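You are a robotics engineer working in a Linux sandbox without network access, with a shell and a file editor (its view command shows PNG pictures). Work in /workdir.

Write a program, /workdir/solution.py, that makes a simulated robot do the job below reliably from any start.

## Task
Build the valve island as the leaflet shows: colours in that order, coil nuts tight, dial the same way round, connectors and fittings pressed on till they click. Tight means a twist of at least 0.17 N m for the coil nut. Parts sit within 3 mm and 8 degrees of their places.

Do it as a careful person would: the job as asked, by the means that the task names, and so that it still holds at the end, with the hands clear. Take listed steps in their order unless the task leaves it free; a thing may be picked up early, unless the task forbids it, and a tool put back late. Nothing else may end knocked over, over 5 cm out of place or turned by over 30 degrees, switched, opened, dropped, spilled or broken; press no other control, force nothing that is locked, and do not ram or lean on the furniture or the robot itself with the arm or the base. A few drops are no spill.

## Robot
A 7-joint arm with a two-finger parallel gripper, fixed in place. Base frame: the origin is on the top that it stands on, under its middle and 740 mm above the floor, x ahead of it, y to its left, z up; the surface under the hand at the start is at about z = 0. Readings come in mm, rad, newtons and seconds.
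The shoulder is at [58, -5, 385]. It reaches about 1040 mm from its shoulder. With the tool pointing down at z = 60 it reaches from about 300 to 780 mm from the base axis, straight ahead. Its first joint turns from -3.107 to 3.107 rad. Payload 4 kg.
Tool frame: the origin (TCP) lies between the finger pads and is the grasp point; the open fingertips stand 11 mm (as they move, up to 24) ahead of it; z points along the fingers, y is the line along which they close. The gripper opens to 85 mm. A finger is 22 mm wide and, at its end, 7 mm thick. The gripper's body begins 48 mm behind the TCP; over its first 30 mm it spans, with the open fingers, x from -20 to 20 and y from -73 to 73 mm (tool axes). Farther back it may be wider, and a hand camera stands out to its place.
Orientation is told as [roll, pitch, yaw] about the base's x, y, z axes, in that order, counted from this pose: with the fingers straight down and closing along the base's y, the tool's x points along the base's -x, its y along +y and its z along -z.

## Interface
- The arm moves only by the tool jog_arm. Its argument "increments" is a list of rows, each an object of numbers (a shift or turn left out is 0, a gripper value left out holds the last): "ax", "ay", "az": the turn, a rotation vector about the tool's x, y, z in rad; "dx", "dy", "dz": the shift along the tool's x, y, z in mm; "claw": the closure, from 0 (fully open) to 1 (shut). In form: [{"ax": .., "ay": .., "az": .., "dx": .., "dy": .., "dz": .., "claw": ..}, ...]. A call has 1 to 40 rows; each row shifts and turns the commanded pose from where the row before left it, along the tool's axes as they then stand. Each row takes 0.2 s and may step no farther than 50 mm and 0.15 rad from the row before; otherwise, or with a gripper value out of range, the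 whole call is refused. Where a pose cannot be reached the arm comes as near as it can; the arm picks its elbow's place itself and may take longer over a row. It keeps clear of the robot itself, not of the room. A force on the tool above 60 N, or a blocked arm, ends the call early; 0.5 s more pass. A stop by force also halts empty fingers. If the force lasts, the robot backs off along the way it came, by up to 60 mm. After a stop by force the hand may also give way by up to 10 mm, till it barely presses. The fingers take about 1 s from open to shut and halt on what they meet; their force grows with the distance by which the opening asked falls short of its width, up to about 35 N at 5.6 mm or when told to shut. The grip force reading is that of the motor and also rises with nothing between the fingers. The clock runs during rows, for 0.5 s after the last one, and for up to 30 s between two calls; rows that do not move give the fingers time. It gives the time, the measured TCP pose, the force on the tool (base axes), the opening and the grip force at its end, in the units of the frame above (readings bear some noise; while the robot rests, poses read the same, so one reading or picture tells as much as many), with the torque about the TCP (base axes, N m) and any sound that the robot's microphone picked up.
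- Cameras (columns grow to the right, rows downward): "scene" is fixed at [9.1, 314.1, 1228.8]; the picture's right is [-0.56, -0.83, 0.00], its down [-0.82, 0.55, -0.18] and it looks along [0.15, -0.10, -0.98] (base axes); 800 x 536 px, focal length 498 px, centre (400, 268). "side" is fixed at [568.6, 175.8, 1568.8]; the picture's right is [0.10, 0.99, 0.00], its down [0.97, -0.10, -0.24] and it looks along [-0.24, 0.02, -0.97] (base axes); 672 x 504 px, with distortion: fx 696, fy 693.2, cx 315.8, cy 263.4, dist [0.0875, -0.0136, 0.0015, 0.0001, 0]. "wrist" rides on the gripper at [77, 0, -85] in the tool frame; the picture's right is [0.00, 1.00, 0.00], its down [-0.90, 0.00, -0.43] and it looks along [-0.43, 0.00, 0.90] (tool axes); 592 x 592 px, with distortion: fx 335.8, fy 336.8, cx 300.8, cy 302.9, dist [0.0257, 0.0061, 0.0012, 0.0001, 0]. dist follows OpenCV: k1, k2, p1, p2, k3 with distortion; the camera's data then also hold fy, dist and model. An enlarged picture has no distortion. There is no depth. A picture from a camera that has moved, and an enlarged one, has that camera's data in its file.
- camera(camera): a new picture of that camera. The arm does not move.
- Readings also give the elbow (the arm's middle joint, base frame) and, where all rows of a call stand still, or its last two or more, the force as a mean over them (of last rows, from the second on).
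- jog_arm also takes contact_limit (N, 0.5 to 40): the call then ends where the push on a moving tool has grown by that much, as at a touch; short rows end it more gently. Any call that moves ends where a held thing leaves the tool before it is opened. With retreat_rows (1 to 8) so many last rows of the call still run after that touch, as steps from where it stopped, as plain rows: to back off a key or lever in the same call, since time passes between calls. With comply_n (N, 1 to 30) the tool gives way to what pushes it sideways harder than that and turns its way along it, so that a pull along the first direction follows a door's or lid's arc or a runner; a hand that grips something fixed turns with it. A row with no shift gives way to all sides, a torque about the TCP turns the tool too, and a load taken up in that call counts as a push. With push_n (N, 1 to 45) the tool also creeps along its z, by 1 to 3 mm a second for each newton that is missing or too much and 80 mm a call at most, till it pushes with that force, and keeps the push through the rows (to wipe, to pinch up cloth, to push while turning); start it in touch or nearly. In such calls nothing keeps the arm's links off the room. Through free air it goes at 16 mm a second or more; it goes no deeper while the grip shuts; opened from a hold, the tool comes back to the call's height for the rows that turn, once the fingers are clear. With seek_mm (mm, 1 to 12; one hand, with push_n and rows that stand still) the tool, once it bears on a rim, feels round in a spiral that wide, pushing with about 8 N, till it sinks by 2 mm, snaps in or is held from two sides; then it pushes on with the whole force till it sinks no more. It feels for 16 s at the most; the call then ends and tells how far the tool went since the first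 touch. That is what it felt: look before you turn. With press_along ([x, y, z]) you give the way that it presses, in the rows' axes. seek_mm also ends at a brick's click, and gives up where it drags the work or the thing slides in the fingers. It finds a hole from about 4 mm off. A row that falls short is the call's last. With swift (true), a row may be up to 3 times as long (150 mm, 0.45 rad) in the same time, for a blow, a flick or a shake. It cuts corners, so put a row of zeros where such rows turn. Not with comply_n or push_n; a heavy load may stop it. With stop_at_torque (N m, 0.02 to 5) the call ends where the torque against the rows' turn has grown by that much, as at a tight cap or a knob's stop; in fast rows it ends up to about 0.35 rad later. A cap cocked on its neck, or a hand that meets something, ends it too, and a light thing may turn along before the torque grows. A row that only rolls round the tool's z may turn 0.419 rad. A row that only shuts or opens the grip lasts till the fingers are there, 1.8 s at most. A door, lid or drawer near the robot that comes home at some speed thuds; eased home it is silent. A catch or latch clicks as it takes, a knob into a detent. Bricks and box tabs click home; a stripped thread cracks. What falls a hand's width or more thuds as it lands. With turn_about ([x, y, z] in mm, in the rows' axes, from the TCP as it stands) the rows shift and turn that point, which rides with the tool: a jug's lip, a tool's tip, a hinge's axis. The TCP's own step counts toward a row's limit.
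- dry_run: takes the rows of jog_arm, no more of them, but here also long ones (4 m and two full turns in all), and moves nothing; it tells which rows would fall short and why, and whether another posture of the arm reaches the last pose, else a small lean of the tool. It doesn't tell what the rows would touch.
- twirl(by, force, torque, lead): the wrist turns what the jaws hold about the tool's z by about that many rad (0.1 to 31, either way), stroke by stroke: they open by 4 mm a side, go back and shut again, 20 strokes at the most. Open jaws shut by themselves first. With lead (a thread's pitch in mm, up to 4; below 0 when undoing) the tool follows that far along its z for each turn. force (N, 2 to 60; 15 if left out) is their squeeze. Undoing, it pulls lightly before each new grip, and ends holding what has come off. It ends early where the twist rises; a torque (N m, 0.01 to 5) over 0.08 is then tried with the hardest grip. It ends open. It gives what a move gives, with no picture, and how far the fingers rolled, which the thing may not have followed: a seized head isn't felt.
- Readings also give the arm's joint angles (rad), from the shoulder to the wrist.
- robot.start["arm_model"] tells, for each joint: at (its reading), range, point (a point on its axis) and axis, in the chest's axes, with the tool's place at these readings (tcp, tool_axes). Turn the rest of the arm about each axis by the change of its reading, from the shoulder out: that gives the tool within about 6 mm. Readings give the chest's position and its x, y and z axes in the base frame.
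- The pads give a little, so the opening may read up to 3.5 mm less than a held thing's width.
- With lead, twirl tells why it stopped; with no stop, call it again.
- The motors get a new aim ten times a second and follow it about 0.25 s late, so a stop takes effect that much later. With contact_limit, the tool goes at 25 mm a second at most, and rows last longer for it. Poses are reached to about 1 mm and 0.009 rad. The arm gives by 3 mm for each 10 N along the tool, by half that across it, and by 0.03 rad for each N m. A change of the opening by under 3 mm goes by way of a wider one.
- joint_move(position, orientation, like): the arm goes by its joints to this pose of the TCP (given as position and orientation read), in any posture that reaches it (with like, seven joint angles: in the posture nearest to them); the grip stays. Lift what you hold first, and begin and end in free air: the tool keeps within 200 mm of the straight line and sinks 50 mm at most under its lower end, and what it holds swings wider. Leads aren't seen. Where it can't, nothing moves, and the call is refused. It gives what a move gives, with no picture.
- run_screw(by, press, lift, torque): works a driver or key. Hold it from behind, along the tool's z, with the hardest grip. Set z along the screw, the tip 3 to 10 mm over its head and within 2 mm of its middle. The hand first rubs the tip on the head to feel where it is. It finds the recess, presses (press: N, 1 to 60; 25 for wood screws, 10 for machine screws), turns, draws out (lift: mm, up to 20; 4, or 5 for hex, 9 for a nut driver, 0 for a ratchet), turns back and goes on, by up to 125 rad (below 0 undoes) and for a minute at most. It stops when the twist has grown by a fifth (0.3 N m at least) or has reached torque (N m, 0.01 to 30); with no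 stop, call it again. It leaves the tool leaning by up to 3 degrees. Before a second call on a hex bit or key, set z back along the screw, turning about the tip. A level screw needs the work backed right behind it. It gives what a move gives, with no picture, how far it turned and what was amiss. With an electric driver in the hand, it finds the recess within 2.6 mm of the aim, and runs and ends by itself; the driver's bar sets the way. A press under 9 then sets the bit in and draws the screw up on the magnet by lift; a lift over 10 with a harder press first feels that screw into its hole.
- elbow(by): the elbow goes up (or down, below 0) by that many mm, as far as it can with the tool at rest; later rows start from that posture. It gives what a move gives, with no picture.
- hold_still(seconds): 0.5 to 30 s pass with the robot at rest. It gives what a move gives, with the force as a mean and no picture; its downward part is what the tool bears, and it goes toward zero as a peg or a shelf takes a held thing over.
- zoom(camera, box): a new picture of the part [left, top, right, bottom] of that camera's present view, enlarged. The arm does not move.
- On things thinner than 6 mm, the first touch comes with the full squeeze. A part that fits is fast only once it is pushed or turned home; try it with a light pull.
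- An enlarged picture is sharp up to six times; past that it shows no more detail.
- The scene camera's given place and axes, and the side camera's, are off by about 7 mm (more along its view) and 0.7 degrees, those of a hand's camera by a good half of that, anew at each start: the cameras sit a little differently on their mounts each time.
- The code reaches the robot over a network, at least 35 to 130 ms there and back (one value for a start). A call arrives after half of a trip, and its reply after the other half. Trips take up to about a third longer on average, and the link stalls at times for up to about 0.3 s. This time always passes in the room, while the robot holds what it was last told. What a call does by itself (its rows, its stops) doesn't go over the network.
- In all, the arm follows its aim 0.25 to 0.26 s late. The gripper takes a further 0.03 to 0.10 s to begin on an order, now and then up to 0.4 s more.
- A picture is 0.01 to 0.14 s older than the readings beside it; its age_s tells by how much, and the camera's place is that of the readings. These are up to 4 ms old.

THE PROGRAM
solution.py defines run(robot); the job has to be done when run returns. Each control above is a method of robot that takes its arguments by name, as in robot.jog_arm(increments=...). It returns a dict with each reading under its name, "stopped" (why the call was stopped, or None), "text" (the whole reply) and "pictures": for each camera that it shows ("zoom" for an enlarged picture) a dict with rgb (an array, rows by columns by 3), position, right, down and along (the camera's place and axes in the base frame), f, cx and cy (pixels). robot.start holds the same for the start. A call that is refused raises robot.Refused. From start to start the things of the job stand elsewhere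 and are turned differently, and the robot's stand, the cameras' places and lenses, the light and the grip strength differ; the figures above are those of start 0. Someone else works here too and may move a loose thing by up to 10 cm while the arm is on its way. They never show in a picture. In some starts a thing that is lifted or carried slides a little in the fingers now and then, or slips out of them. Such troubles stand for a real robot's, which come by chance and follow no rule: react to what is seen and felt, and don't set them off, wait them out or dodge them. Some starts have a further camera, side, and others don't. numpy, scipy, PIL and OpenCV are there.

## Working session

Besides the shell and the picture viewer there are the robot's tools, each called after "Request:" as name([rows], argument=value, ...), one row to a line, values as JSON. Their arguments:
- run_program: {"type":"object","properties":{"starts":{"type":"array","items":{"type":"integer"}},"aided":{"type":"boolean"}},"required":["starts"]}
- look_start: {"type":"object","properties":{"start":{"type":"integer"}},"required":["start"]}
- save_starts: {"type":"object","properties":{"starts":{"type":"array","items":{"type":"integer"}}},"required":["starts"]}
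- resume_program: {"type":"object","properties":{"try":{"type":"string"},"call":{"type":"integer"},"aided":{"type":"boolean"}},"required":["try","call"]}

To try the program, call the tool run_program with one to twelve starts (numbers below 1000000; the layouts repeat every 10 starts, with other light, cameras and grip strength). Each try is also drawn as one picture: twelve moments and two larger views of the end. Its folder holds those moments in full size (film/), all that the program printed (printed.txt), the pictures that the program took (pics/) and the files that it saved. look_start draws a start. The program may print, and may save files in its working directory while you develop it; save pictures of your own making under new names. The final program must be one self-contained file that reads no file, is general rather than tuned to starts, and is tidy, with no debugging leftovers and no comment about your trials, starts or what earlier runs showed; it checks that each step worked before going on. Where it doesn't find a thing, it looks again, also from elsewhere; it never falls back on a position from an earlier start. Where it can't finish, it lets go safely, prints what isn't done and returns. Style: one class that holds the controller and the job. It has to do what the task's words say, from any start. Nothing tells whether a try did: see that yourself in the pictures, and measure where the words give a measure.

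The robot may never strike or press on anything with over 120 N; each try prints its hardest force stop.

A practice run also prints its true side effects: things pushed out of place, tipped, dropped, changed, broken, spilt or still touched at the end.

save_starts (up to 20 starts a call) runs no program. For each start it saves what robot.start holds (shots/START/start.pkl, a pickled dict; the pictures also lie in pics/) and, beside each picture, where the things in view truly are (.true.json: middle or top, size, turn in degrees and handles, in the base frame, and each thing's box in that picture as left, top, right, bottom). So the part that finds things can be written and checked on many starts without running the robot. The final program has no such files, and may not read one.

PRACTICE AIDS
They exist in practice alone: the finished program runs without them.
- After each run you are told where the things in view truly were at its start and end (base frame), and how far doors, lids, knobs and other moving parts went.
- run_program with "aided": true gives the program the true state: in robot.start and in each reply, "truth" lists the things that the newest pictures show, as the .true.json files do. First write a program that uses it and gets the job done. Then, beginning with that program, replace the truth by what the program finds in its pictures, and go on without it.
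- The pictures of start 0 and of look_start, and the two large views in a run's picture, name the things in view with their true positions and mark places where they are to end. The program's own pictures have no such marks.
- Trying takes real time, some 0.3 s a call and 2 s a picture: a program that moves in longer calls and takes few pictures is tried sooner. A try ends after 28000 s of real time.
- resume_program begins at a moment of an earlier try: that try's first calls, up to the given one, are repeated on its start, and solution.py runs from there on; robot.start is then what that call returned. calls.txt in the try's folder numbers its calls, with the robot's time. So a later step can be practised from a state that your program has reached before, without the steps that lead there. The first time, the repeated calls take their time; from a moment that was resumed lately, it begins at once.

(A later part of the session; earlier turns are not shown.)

Request:
run_program(starts=[0])

```text
start 0: the program ran to its end; ended at 1995 s after 785 calls; force stops 0; side effects: none; picture: runs/017_start0/film.png
truly, at the start (base frame, mm): valve body middle [174.0, 583.0, 12.0], turned 109.0 degrees; solenoid coil middle [76.0, 306.0, 15.0], turned -141.0 degrees; valve body middle [519.0, 460.0, 12.0], turned -158.0 degrees; solenoid coil middle [365.0, 431.0, 15.0], turned -114.0 degrees; valve body middle [306.0, 654.0, 12.0], turned 171.0 degrees; solenoid coil middle [218.0, 440.0, 15.0], turned -40.0 degrees; valve body middle [373.0, 524.0, 12.0], turned -28.0 degrees; solenoid coil middle [424.0, 684.0, 15.0], turned 15.0 degrees; coil nut middle [379.0, -239.0, 7.0], turned 104.0 degrees; coil connector middle [178.0, 146.0, 13.0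], turned -12.0 degrees; coil nut middle [489.0, -114.0, 7.0], turned -155.0 degrees; coil connector middle [68.0, -192.0, 13.0], turned 30.0 degrees; coil nut middle [222.0, -257.0, 7.0], turned 163.0 degrees; coil connector middle [407.0, -49.0, 13.0], turned -68.0 degrees; coil nut middle [322.0, -290.0, 7.0], turned 68.0 degrees; coil connector middle [157.0, -175.0, 13.0], turned 78.0 degrees
truly, at the end (base frame, mm): valve body middle [287.0, 310.0, 50.0], turned -90.0 degrees; solenoid coil middle [287.0, 310.0, 77.0], turned -90.0 degrees; valve body middle [287.0, 256.0, 50.0], turned -90.0 degrees; solenoid coil middle [287.0, 256.0, 77.0], turned -90.0 degrees; valve body middle [287.0, 202.0, 50.0], turned -90.0 degrees; solenoid coil middle [287.0, 202.0, 77.0], turned -90.0 degrees; valve body middle [287.0, 148.0, 50.0], turned -90.0 degrees; solenoid coil middle [287.0, 148.0, 77.0], turned -90.0 degrees; coil nut middle [302.0, 256.0, 99.0], turned 119.0 degrees; coil connector middle [265.0, 310.0, 90.0], turned -90.0 degrees; coil nut middle [302.0, 310.0, 99.0], turned 176.0 degrees; coil connector middle [265.0, 148.0, 90.0], turned -90.0 degrees; coil nut middle [302.0, 202.0, 99.0], turned -157.0 degrees; coil connector middle [265.0, 256.0, 90.0], turned -90.0 degrees; coil nut middle [302.0, 148.0, 99.0], turned 34.0 degrees; coil connector middle [265.0, 202.0, 90.0], turned -90.0 degrees
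The valve island is built.
```

```bash
cd /workdir; cat runs/017_start0/printed.txt; grep -v '^   ' runs/017_start0/log.txt | cut -c1-190 | head -230
```

```text
The valve island is built.
leaflet [495.05 168.26   0.     0.     0.    -2.76] ('blue', 'red', 'green', 'yellow') [('silencer', 0.0), ('silencer', 0.0), ('cap', 0.0), ('gauge', np.float64(-0.0))]
calibrated 58 [-0.45 -0.62  2.38] [-7.42 -0.95 -6.96] [301.77 310.02   0.     0.     0.     0.17] 0.07623498455010491
located ('connector', None) [179.26 149.61   0.     0.     0.    78.58] 0.68 0.5
move [183.25 144.67  28.82  25.21  -2.52 166.8 ] 29.900000000000006
confirm [-0.63 -0.3   0.    0.    0.   -0.29] 0.81
confirm [0.14 0.46 0.   0.   0.   0.28] 0.87
in hand [-1.78  0.16  0.05  0.25 -0.22 -0.19] 0.75 wide [-1.99  0.7  -0.21  0.69 -0.24 -0.44] 0.88 gap 30.2
===== ('body', 'blue') 190.8 134
located ('body', 'blue') [ 159.43  578.49    0.     -0.     -0.   -160.74] 0.88 0.9
take [181.97 586.37  33.47  -0.77   4.54  19.25] hold [-23.88   0.    33.47  -7.2    0.   179.86]
confirm [ 0.42 -0.03  0.    0.    0.   -0.05] 0.81
confirm [-0.17 -0.26  0.    0.    0.   -0.02] 0.91
in hand [-0.01 -0.56 -0.1   0.15  0.39  0.25] 0.82 wide [-0.02 -0.57  0.06  0.22 -0.36  0.34] 0.87 gap 29.8
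over [  5.97   0.85 -66.7   -0.02   0.01   0.08]
fastened True 0.2 [3.8, 0.6, 2.8]
seated [ 0.01 -0.05 -0.69  0.    0.    0.83] 0.64
===== ('body', 'red') 238.0 184
located ('body', 'red') [524.89 445.56   0.     0.     0.   -68.15] 0.85 0.7
take [516.01 467.72  33.47  -4.47   3.03 111.78] hold [-23.88   0.    33.47  -7.2    0.   179.86]
confirm [ 0.06 -0.29  0.    0.    0.   -0.02] 0.8
confirm [ 0.07 -0.18  0.    0.    0.    0.01] 0.88
in hand [-0.16 -0.04 -0.07  0.02  0.23  0.12] 0.84 wide [-0.2  -0.04 -0.01  0.04 -0.44  0.14] 0.88 gap 30.1
over [  5.07  -0.19 -66.03  -0.16  -0.35   0.09]
fastened True 0.1 [-1.2, -2.1, 2.5]
seated [ 0.02 -0.03 -1.14  0.    0.   -0.03] 0.76
===== ('body', 'green') 282.8 227
located ('body', 'green') [304.06 639.41   0.    -0.    -0.   -98.67] 0.85 0.5
take [307.52 662.09  33.53  -1.97  -1.7  -98.66] hold [-22.94   0.    33.53   0.    -2.29  -0.  ]
confirm [-0.18 -0.11  0.    0.    0.   -0.02] 0.92
confirm [-0.11  0.05  0.    0.    0.   -0.04] 0.93
in hand [-0.06  0.03 -0.14 -0.02  0.51  0.1 ] 0.92 wide [ 0.66  0.03 -0.66 -0.03 -0.29  0.12] 0.96 gap 29.9
over [ -2.95  -0.32 -65.59  -0.14   0.11   0.2 ]
fastened True 0.3 [-0.5, -0.8, 0.0]
seated [-0.01 -0.03 -0.53  0.    0.   -0.01] 0.95
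===== ('body', 'yellow') 329.1 277
located ('body', 'yellow') [379.97 537.04   0.     0.     0.    62.17] 0.84 0.9
take [ 369.7   517.58   33.55   -0.     -0.   -117.83] hold [-22.    -0.    33.55   0.    -0.   180.  ]
confirm [-0.16  0.03  0.    0.    0.   -0.07] 0.79
confirm [-0.   -0.25  0.    0.    0.   -0.07] 0.9
in hand [-0.16  0.29 -0.13  0.07  0.5   0.32] 0.9 wide [-0.16  0.33 -0.12  0.17  0.56  0.38] 0.91 gap 30.0
over [  1.03  -0.65 -66.46   0.02   0.19   0.11]
fastened True -0.1 [-2.0, -0.3, -0.1]
seated [ 0.02 -0.02 -0.9   0.    0.    0.04] 0.75
===== ('coil', None) 373.7 317
located ('coil', None) [ 84.99 294.79   0.     0.     0.   -50.78] 0.67 0.3
take [ 81.83 298.67  33.69   0.    -0.   129.22] hold [ -5.     0.    33.69   0.    -0.   180.  ]
confirm [-0.02 -0.32  0.    0.    0.   -0.46] 0.85
confirm [ 0.06 -0.18  0.    0.    0.    0.13] 0.85
in hand [-0.15  0.12  0.03  0.1  -0.11  0.06] 0.87 wide [-0.26  0.17 -0.12  0.25 -0.08  0.05] 0.87 gap 27.9
over [  0.23   0.76 -40.72   0.05   0.11   0.22]
fastened True 0.0 [-0.6, -0.4, 1.3]
seated [-0.01 -0.    0.25  0.    0.   -0.27] 0.86
===== ('coil', None) 432.7 370
located ('coil', None) [378.62 424.48   0.     0.     0.   -24.02] 0.74 0.2
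take [374.06 426.51  33.69   0.    -0.   155.98] hold [ -5.    -0.    33.69   0.    -0.   180.  ]
confirm [-0.32 -0.15  0.    0.    0.   -0.26] 0.87
confirm [0.05 0.11 0.   0.   0.   0.07] 0.9
in hand [-0.21 -0.31  0.02  0.1  -0.06 -0.14] 0.86 wide [-0.51 -0.3  -0.39  0.14  0.07 -0.17] 0.87 gap 27.9
over [  0.13   0.28 -41.31  -0.07   0.06  -0.12]
fastened True 0.1 [-0.8, -1.1, 3.7]
seated [-0.    0.1   0.04  0.    0.   -0.12] 0.8
===== ('coil', None) 470.2 408
located ('coil', None) [227.7  451.57   0.     0.     0.    50.  ] 0.71 0.2
take [ 224.48  447.74   33.69   -0.     -0.   -130.  ] hold [ -5.     0.    33.69   0.    -0.   180.  ]
confirm [-0.14 -0.43  0.    0.    0.    0.21] 0.84
confirm [ 0.14 -0.05  0.    0.    0.   -0.07] 0.89
in hand [ 0.01  0.46  0.05  0.16 -0.2   0.06] 0.86 wide [-0.25  0.55 -0.3   0.37 -0.12  0.01] 0.87 gap 27.9
over [ -0.37   0.29 -41.64  -0.07   0.09   0.11]
fastened True 0.1 [0.2, -1.4, 4.0]
seated [-0.01  0.08  0.61  0.    0.   -0.2 ] 0.82
===== ('coil', None) 506.9 444
located ('coil', None) [-117.18  386.28    0.     -0.     -0.    -90.92] 0.15 1.3
located ('coil', None) [419.8  698.61   0.     0.     0.   105.31] 0.66 0.3
move [424.87 680.11  31.15  13.16 -10.04 104.69] 27.59999999999991
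confirm [-0.2   0.44  0.    0.    0.   -0.25] 0.92
confirm [-0.17  0.04  0.    0.    0.   -0.02] 0.88
in hand [-0.03 -0.39 -0.09 -0.03  0.44  0.18] 0.89 wide [-0.2  -0.42 -0.05 -0.08  0.64  0.19] 0.89 gap 28.0
located ('coil', None) [ 263.27  485.76    0.     -0.     -0.   -119.44] 0.72 0.1
take [ 265.73  490.12   33.69   -0.     -0.   -119.44] hold [-5.   -0.   33.69  0.   -0.    0.  ]
confirm [ 0.59  0.41  0.    0.    0.   -0.23] 0.76
confirm [-0.59  0.11  0.    0.    0.    0.01] 0.83
in hand [-0.08 -0.64 -0.03  0.06  0.11 -0.04] 0.9 wide [-0.03 -0.7  -0.09  0.03  0.08 -0.06] 0.91 gap 28.2
over [  0.38  -0.29 -42.68  -0.    -0.29  -0.28]
fastened True -0.3 [-1.7, 0.8, 0.0]
seated [-0.01 -0.07 -0.52  0.    0.    0.45] 0.76
===== ('nut', None) 602.6 531
located ('nut', None) [ 489.43 -113.66    0.      0.      0.      0.  ] 0.79 0.9
take [ 489.43 -113.66   26.46   -0.     -0.   -165.  ] hold [   0.      0.     26.46   -0.     -0.   -165.  ]
confirm [ 0.16 -0.22  0.    0.    0.    0.  ] 0.75
confirm [-0.27 -0.22  0.    0.    0.    0.  ] 0.83
in hand [ 0.02  0.01 -0.    0.06 -0.28  0.  ] 0.84 wide [ 0.35  0.11  0.06  0.49 -1.78 -0.  ] 0.87 gap 23.4
over [  0.59   0.15 -11.8   -0.13   0.17  -0.22]
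twirl 5.401477348794145 None
twirl 2.301477348794151 None
twirl 1.001477348794154 the twist at the wrist rose to the torque asked for
fastened True 1.0 [-0.6, -0.3, 0.3]
seated [-0.01 -0.01 -0.68  0.    0.   -0.  ] 0.77
===== ('nut', None) 825.0 706
located ('nut', None) [ 379.13 -239.      0.      0.      0.      0.  ] 0.7 0.8
take [ 379.13 -239.     26.46    0.     -0.    150.  ] hold [  0.     0.    26.46   0.    -0.   150.  ]
confirm [-0.4 -0.2  0.   0.   0.   0. ] 0.77
confirm [ 0.12 -0.34  0.    0.    0.    0.  ] 0.83
in hand [-0.23 -0.79 -0.   -0.05 -0.28 -0.  ] 0.84 wide [-0.69 -0.62 -1.04 -0.63 -1.54 -0.04] 0.89 gap 23.2
over [  0.47   0.51 -12.4   -0.02  -0.02  -0.03]
twirl 5.895112689939623 None
twirl 3.7951126899396286 None
twirl 2.2951126899396286 the twist at the wrist rose to the torque asked for
fastened True 2.3 [-0.3, 0.4, 0.6]
seated [-0.01 -0.01 -0.42  0.    0.   -0.  ] 0.78
===== ('nut', None) 1037.7 854
located ('nut', None) [ 221.77 -257.14    0.      0.      0.      0.  ] 0.8 0.9
take [ 221.77 -257.14   26.46    0.     -0.    120.  ] hold [  0.     0.    26.46   0.    -0.   120.  ]
confirm [-0.04  0.18  0.    0.    0.    0.  ] 0.78
confirm [-0.48 -0.39  0.    0.    0.    0.  ] 0.82
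in hand [-0.03 -0.09 -0.   -0.23 -0.2   0.  ] 0.89 wide [-0.1   0.08 -0.66 -1.52 -1.05  0.01] 0.92 gap 22.9
over [ -0.23  -0.04 -11.79   0.18   0.01   0.18]
twirl 4.695862111055689 None
twirl 1.7958621110556976 None
twirl 0.5958621110556948 the twist at the wrist rose to the torque asked for
fastened True 0.6 [0.0, 0.1, -0.5]
seated [-0.01 -0.01  0.31  0.    0.   -0.  ] 0.74
===== ('nut', None) 1257.4 994
located ('nut', None) [ 322.7  -289.58    0.      0.      0.      0.  ] 0.72 1.1
take [ 322.7  -289.58   26.46    0.     -0.    135.  ] hold [  0.     0.    26.46   0.    -0.   135.  ]
confirm [-0.5  -0.33  0.    0.    0.    0.  ] 0.76
confirm [-0.22  0.14  0.    0.    0.    0.  ] 0.83
in hand [ 0.49  0.02 -0.01 -0.26 -0.09  0.  ] 0.82 wide [ 0.09  0.35 -0.9  -1.15 -0.62  0.03] 0.87 gap 23.5
in hand [ 0.09 -0.01 -0.   -0.23 -0.14  0.  ] 0.84 wide [ 0.38 -0.14  0.04 -1.08 -1.16 -0.01] 0.85 gap 23.5
over [ -0.08  -0.33 -11.8   -0.06   0.27   0.01]
twirl 4.997781447616134 None
twirl 1.8977814476161399 None
twirl 0.9977814476161342 the twist at the wrist rose to the torque asked for
fastened True 1.0 [0.3, -0.1, 0.4]
seated [-0.01 -0.02  0.32  0.    0.   -0.  ] 0.72
===== ('connector', None) 1480.8 1138
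located ('connector', None) [414.04  66.29   0.     0.     0.   134.1 ] 0.77 0.3
take [414.04  66.29  31.01  -0.    -0.   -45.9 ] hold [ -0.    -0.    31.01   0.    -0.   180.  ]
confirm [ 0.05 -0.27  0.    0.    0.    0.43] 0.86
confirm [-0.21 -0.37  0.    0.    0.    0.  ] 0.89
in hand [-0.18  0.22  0.02 -0.04 -0.28 -0.03] 0.85 wide [-0.66  0.37 -0.68  0.12 -0.45  0.01] 0.89 gap 22.1
over [  0.69  -0.03 -12.32  -0.09   0.33  -0.2 ]
click 0.8238325746940944 [-2.0, -2.4, 9.9]
fastened True 0.7 [-1.8, -1.9, -3.1]
seated [-0.01 -0.03  0.82  0.    0.    0.2 ] 0.89
===== ('connector', None) 1538.8 1191
located ('connector', None) [410.15 -48.01   0.     0.     0.    22.38] 0.78 0.4
take [ 410.15  -48.01   31.01   -0.     -0.   -157.62] hold [  0.     0.    31.01   0.    -0.   180.  ]
confirm [ 0.1  -0.3   0.    0.    0.    0.31] 0.86
confirm [ 0.01 -0.14  0.    0.    0.   -0.04] 0.91
in hand [-0.03 -0.17  0.01  0.06 -0.12  0.01] 0.88 wide [-0.37 -0.2  -0.49  0.26 -0.22  0.22] 0.86 gap 22.0
over [ -0.57  -0.07 -10.9   -0.     0.23   0.1 ]
click 1.0072986508746595 [-0.4, 0.3, 9.1]
fastened True 1.0 [-0.8, 0.5, -0.3]
seated [0.01 0.01 0.47 0.   0.   0.59] 0.87
===== ('connector', None) 1591.2 1234
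located ('connector', None) [ 152.59 -174.76    0.      0.      0.    167.77] 0.79 0.5
take [ 157.25 -175.77   30.53    1.22   11.42  -12.19] hold [ -4.77   0.    30.53 -17.97   0.   179.1 ]
confirm [ 0.17 -0.46  0.    0.    0.    0.02] 0.66
confirm [ 0.27 -0.23  0.    0.    0.    0.16] 0.88
in hand [-0.16  0.24 -0.03 -0.04 -0.12  0.02] 0.88 wide [-0.15  0.27 -0.04 -0.03 -0.17  0.01] 0.89 gap 22.1
over [  2.77  -0.68 -11.54  -0.14   0.23  -0.1 ]
click 0.7627560982940054 [-0.7, -1.1, 8.4]
fastened True 0.8 [-2.7, 0.8, 0.7]
seated [-0.01  0.06  1.    0.    0.    0.85] 0.86
===== ('connector', None) 1662.5 1282
located ('connector', None) [  65.56 -189.24    0.      0.      0.    120.57] 0.78 0.5
move [  69.34 -195.64   29.68   12.05   -6.88  120.1 ] 21.80000000000001
confirm [-0.21 -0.2   0.    0.    0.    0.7 ] 0.84
confirm [ 0.33  0.2   0.    0.    0.   -0.66] 0.85
in hand [-0.02  0.66  0.   -0.14 -0.09  0.03] 0.85 wide [ 0.49  0.68 -0.61 -0.22  0.53  0.16] 0.87 gap 22.1
located ('connector', None) [ 160.25 -346.47    0.      0.      0.    105.51] 0.77 0.6
take [ 160.25 -346.47   31.01    0.     -0.    105.51] hold [-0.    0.   31.01  0.   -0.   -0.  ]
confirm [-0.05  0.39  0.    0.    0.    0.67] 0.78
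confirm [-0.13  0.03  0.    0.    0.   -0.67] 0.86
in hand [ 0.25 -0.12  0.01 -0.06 -0.16  0.09] 0.83 wide [ 0.05 -0.19  0.52 -0.29 -0.84  0.33] 0.88 gap 21.8
over [  0.04  -0.64 -10.81   0.18  -0.16   0.06]
fastened False 7.8 [-1.0, 0.6, -0.8]
in hand [ 0.04 -0.06 -0.01 -0.11  0.18  0.1 ] 0.84 wide [-0.15 -0.11  0.43 -0.29 -0.57  0.32] 0.87 gap 21.8
over [  0.36  -0.52 -11.7   -0.05   0.42  -0.04]
click 0.8022525791192976 [0.6, -2.4, 8.6]
fastened True 0.8 [-1.5, 1.6, -2.8]
seated [-0.01 -0.02  0.73  0.    0.    0.77] 0.87
===== ('silencer', None) 1762.0 1364
located ('silencer', None) [ 498.98 -232.14    0.      0.      0.      0.  ] 0.76 1.7
take [ 498.98 -232.14   31.12    0.     -0.    150.  ] hold [  0.     0.    31.12   0.    -0.   150.  ]
confirm [-0.43  0.15  0.    0.    0.    0.  ] 0.84
confirm [-0.09 -0.22  0.    0.    0.    0.  ] 0.83
in hand [ 0.02 -0.25  0.   -0.08 -0.29 -0.  ] 0.85 wide [ 0.26 -0.39  0.09 -0.43 -1.07  0.  ] 0.85 gap 18.9
over [ -0.16  -0.18 -13.31   0.02   0.24   0.2 ]
click 0.4064411339646341 [0.2, -1.0, -3.0]
fastened True 0.4 [1.6, -2.6, -3.4]
seated [-0.02 -0.    1.    0.    0.   -0.  ] 0.84
===== ('silencer', None) 1805.7 1397
located ('silencer', None) [ 503.81 -304.26    0.      0.      0.      0.  ] 0.79 1.7
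take [ 506.32 -305.71   30.95    9.     -2.41  149.77] hold [  2.5   -1.44  30.95   9.    -2.41 149.77]
confirm [-0.19 -0.39  0.    0.    0.    0.  ] 0.84
confirm [ 0.06 -0.11  0.    0.    0.    0.  ] 0.8
in hand [ 0.3   0.5   0.   -0.06 -0.1  -0.  ] 0.79 wide [ 0.23  0.66 -0.27 -0.3  -0.57  0.01] 0.81 gap 18.8
over [ -1.16  -0.31 -12.66  -0.03   0.     0.26]
click 0.6091186834537581 [-0.3, -0.5, -1.7]
fastened True 0.6 [1.4, -2.7, -3.5]
seated [-0.01 -0.    0.9   0.    0.   -0.  ] 0.85
===== ('cap', None) 1848.9 1439
located ('cap', None) [ 357.9  -133.68    0.      0.      0.      0.  ] 0.95 1.0
take [ 361.21 -135.6    31.69   11.99   -3.21  149.58] hold [  3.31  -1.91  31.69  11.99  -3.21 149.58]
confirm [-0.27 -0.06  0.    0.    0.    0.  ] 0.81
confirm [-0.17 -0.12  0.    0.    0.    0.  ] 0.84
in hand [-0.18 -0.66 -0.01 -0.37 -0.58 -0.  ] 0.8 wide [-0.9  -0.35 -1.18 -0.73 -1.83  0.03] 0.9 gap 22.7
over [ -2.67   0.08 -12.12  -0.11   0.17  -0.01]
click -0.39155533000355547 [-3.0, -0.1, 9.7]
fastened True -0.4 [-3.1, -2.3, 2.8]
seated [-0.01 -0.    1.25  0.    0.   -0.  ] 0.82
===== ('gauge', None) 1895.2 1476
located ('gauge', None) [184.87 -90.08   0.     0.     0.   160.65] 0.95 0.2
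move [187.92 -93.64  29.85  19.57  -8.99 129.47] 37.73209105227727
confirm [-0.3   0.43  0.    0.    0.   -0.13] 0.87
confirm [0.19 0.16 0.   0.   0.   0.01] 0.87
in hand [ 0.01 -0.03  0.   -0.08  0.09  0.01] 0.87 wide [ 0.63 -0.45 -0.62 -0.13  0.28  0.  ] 0.89 gap 37.5
located ('gauge', None) [ 336.06 -231.98    0.      0.      0.    164.83] 0.94 0.1
take [ 335.15 -231.98   35.81   -0.     -2.29   -0.17] hold [   0.88    0.24   35.81   -3.3    -0.43 -164.97]
confirm [ 0.19 -0.44  0.    0.    0.   -0.11] 0.88
confirm [-0.11 -0.22  0.    0.    0.    0.17] 0.85
in hand [-0.21  0.57  0.   -0.09 -0.3  -0.05] 0.8 wide [-0.41  0.55 -0.29 -0.1  -0.45 -0.01] 0.82 gap 37.5
over [ -0.35  -0.69 -13.8    0.07   0.04   0.06]
fastened False 9.7 [-0.3, 0.6, -1.0]
in hand [ 0.03  0.01 -0.01 -0.02 -0.14 -0.01] 0.81 wide [-0.32 -0.11 -0.4  -0.13 -0.06  0.05] 0.82 gap 37.5
over [ -0.8   -0.64 -12.47  -0.05   0.05   0.08]
click 0.29803926320524 [-0.7, -2.2, -2.0]
fastened True 0.3 [-0.8, -3.0, -3.0]
seated [-0.01 -0.06  0.95  0.    0.    1.06] 0.82
```

View /workdir/runs/017_start0/film.png

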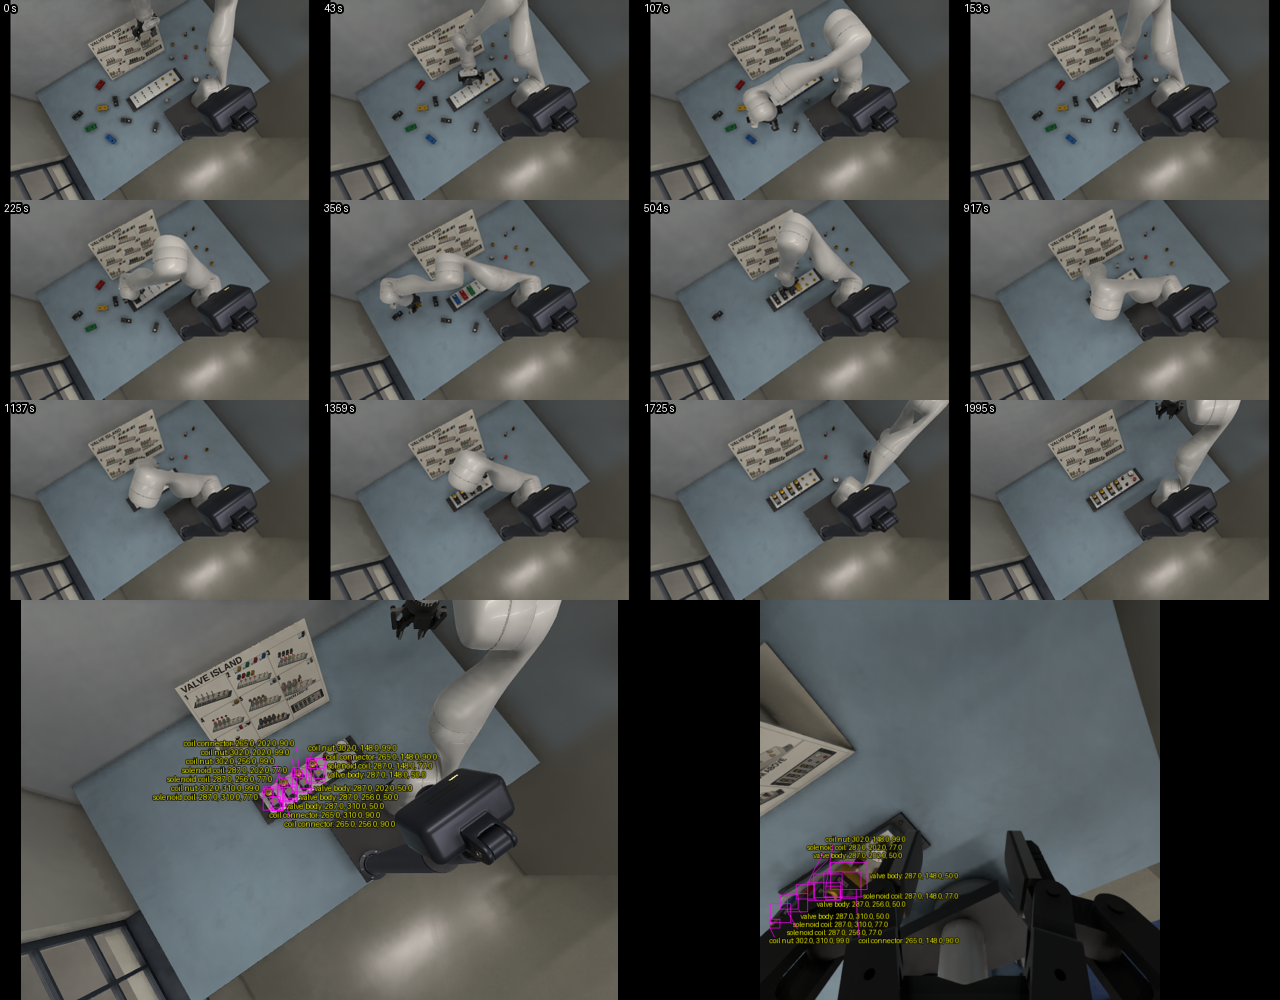

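```bash
cd /workdir; tail -1 runs/017_start0/log.txt; ls runs/017_start0/pics/*.png | wc -l; awk '{print $2}' runs/017_start0/calls.txt | sort | uniq -c | head; ls -l --time-style=full-iso runs/017_start0/{log.txt,film.png,calls.txt} | cut -c30-; for i in 0 1 2 3; do ls -l --time-style=full-iso runs/016_start3$i/{log.txt,film.png} | cut -c30-; tail -1 runs/016_start3$i/log.txt; done; head -5 runs/017_start0/calls.txt | cut -c1-200
sed -n '/===== (.gauge/,$p' runs/017_start0/log.txt | tail -32 | sed -E 's/ q \[[^]]*\]//; s/ T \[[^]]*\]//' | cut -c1-230
```

```text
real seconds 1566 cpu 83
174
      1 1.2
      1 10.2
      1 10.3
      1 1035.2
      1 1036.6
      2 1037.7
      1 1042.4
      1 1043.8
      1 1044.8
      1 1044.9
501 1970-01-01 00:00:00.000000000 +0000 runs/017_start0/calls.txt
055 1970-01-01 00:00:00.000000000 +0000 runs/017_start0/film.png
493 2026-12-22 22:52:29.831587841 +0000 runs/017_start0/log.txt
223 1970-01-01 00:00:00.000000000 +0000 runs/016_start30/film.png
894 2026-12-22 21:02:08.959876206 +0000 runs/016_start30/log.txt
real seconds 58 cpu 2
763 1970-01-01 00:00:00.000000000 +0000 runs/016_start31/film.png
366 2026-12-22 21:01:43.287307501 +0000 runs/016_start31/log.txt
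real seconds 58 cpu 2
060 1970-01-01 00:00:00.000000000 +0000 runs/016_start32/film.png
714 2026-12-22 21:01:45.603307599 +0000 runs/016_start32/log.txt
real seconds 62 cpu 2
794 1970-01-01 00:00:00.000000000 +0000 runs/016_start33/film.png
274 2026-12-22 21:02:10.363308643 +0000 runs/016_start33/log.txt
real seconds 59 cpu 2
1 1.2 s jog_arm
2 9.2 s joint_move
3 10.2 s hold_still
4 10.3 s camera
5 19.1 s joint_move
   761 hold_still 0 {'seconds': 0.5} t 1957.4 [332.6, -232.4, 95.5] [0.004, -0.038, -0.005] F [-0.3, -0.1, -0.1] gap 50.8 0.1   
confirm [ 0.19 -0.44  0.    0.    0.   -0.11] 0.88
   763 jog_arm 12 {'contact_limit': 5} t 1960.4 [335.6, -232.6, 35.9] [0.004, -0.038, -0.005] F [-0.3, 0.4, -0.1] gap 50.8 0.0   
   764 hold_still 0 {'seconds': 0.5} t 1961.5 [335.5, -232.5, 35.8] [0.004, -0.038, -0.005] F [0.0, 1.0, 0.2] gap 50.8 0.1   
confirm [-0.11 -0.22  0.    0.    0.    0.17] 0.85
   766 jog_arm 1  t 1963.3 [335.6, -232.5, 35.9] [0.002, -0.038, -0.005] F [0.1, 1.2, 0.2] gap 37.5 34.3   
   767 jog_arm 5  t 1964.8 [332.9, -233.6, 95.9] [0.002, -0.038, -0.005] F [-0.3, 0.1, -0.1] gap 37.5 34.3   
   768 joint_move 0  t 1966.1 [333.6, -232.9, 130.1] [0.002, -0.038, -0.005] F [-0.4, 0.0, -0.9] gap 37.5 34.0 dq 0.01  
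   769 joint_move 0  t 1973.9 [308.5, 33.6, 129.8] [0.005, -0.035, -2.88] F [0.4, -0.1, -0.3] gap 37.5 34.8 dq 0.04  
   770 joint_move 0  t 1974.9 [308.9, 33.4, 105.3] [0.003, -0.037, -2.882] F [0.1, -0.2, -0.2] gap 37.5 33.9 dq 0.04  
   771 hold_still 0 {'seconds': 0.5} t 1976.0 [308.9, 33.4, 105.1] [0.003, -0.035, -2.881] F [-0.3, -0.8, -1.0] gap 37.5 34.2   
in hand [-0.21  0.57  0.   -0.09 -0.3  -0.05] 0.8 wide [-0.41  0.55 -0.29 -0.1  -0.45 -0.01] 0.82 gap 37.5
   773 jog_arm 4 {'contact_limit': 6} t 1978.6 [309.3, 33.4, 91.3] [-0.002, -0.042, -2.88] F [0.4, -0.4, -0.7] gap 37.5 34.0   
over [ -0.35  -0.69 -13.8    0.07   0.04   0.06]
   774 jog_arm 8 {'contact_limit': 4} t 1980.1 [308.9, 32.8, 87.2] [-0.002, -0.042, -2.88] F [-0.3, 0.6, -1.0] gap 37.5 34.2  stopped in row 5: the force on the tool changed by as much as was aske 
fastened False 9.7 [-0.3, 0.6, -1.0]
   775 jog_arm 5  t 1981.7 [309.5, 32.2, 104.8] [-0.002, -0.042, -2.88] F [-0.1, 0.7, -0.7] gap 37.5 34.2   
   776 hold_still 0 {'seconds': 0.5} t 1982.7 [309.5, 32.2, 104.7] [-0.002, -0.042, -2.88] F [0.3, 0.2, 0.0] gap 37.5 33.8   
in hand [ 0.03  0.01 -0.01 -0.02 -0.14 -0.01] 0.81 wide [-0.32 -0.11 -0.4  -0.13 -0.06  0.05] 0.82 gap 37.5
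   778 jog_arm 3 {'contact_limit': 6} t 1985.2 [308.9, 33.2, 90.0] [-0.001, -0.044, -2.88] F [0.1, -0.5, -0.5] gap 37.5 33.7   
over [ -0.8   -0.64 -12.47  -0.05   0.05   0.08]
   779 jog_arm 8 {'contact_limit': 4} t 1987.5 [308.9, 32.4, 77.8] [-0.001, -0.044, -2.88] F [-0.7, -2.2, -2.0] gap 37.5 33.9  stopped in row 8: the force on the tool changed by as much as was aske heard: snap
click 0.29803926320524 [-0.7, -2.2, -2.0]
   780 jog_arm 1  t 1988.2 [308.9, 32.4, 77.8] [0.0, -0.044, -2.882] F [-0.8, -3.0, -3.0] gap 37.5 33.9   
fastened True 0.3 [-0.8, -3.0, -3.0]
   781 jog_arm 1  t 1989.2 [310.4, 33.2, 78.7] [0.0, -0.043, -2.871] F [0.5, -0.5, 0.2] gap 46.4 0.1   
   782 jog_arm 4  t 1990.6 [310.7, 32.3, 129.3] [0.0, -0.042, -2.873] F [0.6, 1.2, 0.0] gap 46.4 0.1   
   783 hold_still 0 {'seconds': 0.5} t 1991.6 [310.2, 32.4, 129.1] [0.0, -0.044, -2.873] F [0.5, -0.1, 0.3] gap 46.4 0.1   
seated [-0.01 -0.06  0.95  0.    0.    1.06] 0.82
PRINT The valve island is built.
   785 joint_move 0  t 1995.2 [390.2, -226.2, 350.3] [-0.004, 0.0, 2.543] F [0.5, -0.3, -0.3] gap 46.4 0.0 dq 0.01  
real seconds 1566 cpu 83
```

```bash
cd /workdir; for i in 0 1 2 3 4 5 6 7 8 9; do echo $(stat -c %y runs/016_start3$i/log.txt | cut -c12-19) $(tail -1 runs/016_start3$i/log.txt); done; awk '{print $4}' runs/017_start0/calls.txt | sort | uniq -c; grep -E "twirl [0-9]+ \{" runs/017_start0/log.txt | head -3 | sed -E 's/ q \[[^]]*\]//' | cut -c1-420; ls runs/017_start0/pics | tail -4; ls runs/017_start0/film; du -sh runs/017_start0 runs; df -h /workdir | tail -1
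```

```text
21:02:08 real seconds 58 cpu 2
21:01:43 real seconds 58 cpu 2
21:01:45 real seconds 62 cpu 2
21:02:10 real seconds 59 cpu 2
21:01:40 real seconds 57 cpu 2
21:02:40 real seconds 60 cpu 2
21:02:15 real seconds 64 cpu 2
21:02:08 real seconds 57 cpu 2
21:02:37 real seconds 57 cpu 2
21:01:35 real seconds 53 cpu 2
     39 camera
    144 hold_still
    255 jog_arm
    203 joint_move
     12 twirl
    132 zoom
   376 twirl 0 {'by': 20, 'force': 15, 'torque': 0.23, 'lead': 1.25} t 704.5 [302.2, 309.9, 124.1] [0.007, -0.007, 0.166] F [0.1, 0.3, -0.3] T [-0.02, -0.01, 0.03] gap 35.1 0.0   fingers rolled: 15.533 | strokes: 6
   377 twirl 0 {'by': 20, 'force': 15, 'torque': 0.23, 'lead': 1.25} t 774.8 [300.9, 310.1, 121.0] [-0.007, -0.012, 0.166] F [-0.1, -0.1, 0.4] T [-0.02, -0.06, 0.01] gap 35.1 0.0   fingers rolled: 15.708 | strokes: 6
   378 twirl 0 {'by': 20, 'force': 15, 'torque': 0.23, 'lead': 1.25} t 822.5 [301.9, 310.2, 119.7] [0.0, 0.019, 2.812] F [-0.6, -0.3, 0.3] T [0.0, -0.01, 0.03] gap 35.1 0.0  the twist at the wrist rose to the torque asked for fingers rolled: 6.493 | strokes: 5
837_zoom.json
837_zoom.png
844_zoom.json
844_zoom.png
00_0s.png
01_43s.png
02_107s.png
03_153s.png
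04_225s.png
05_356s.png
06_504s.png
07_917s.png
08_1137s.png
09_1359s.png
10_1725s.png
11_1995s.png
66M	runs/017_start0
711M	runs
/dev/vda        252G  2.3G   79G   3% /
```

```bash
cd /workdir
cp solution.py dev/sol_017.py
```

```text
(no output)
```

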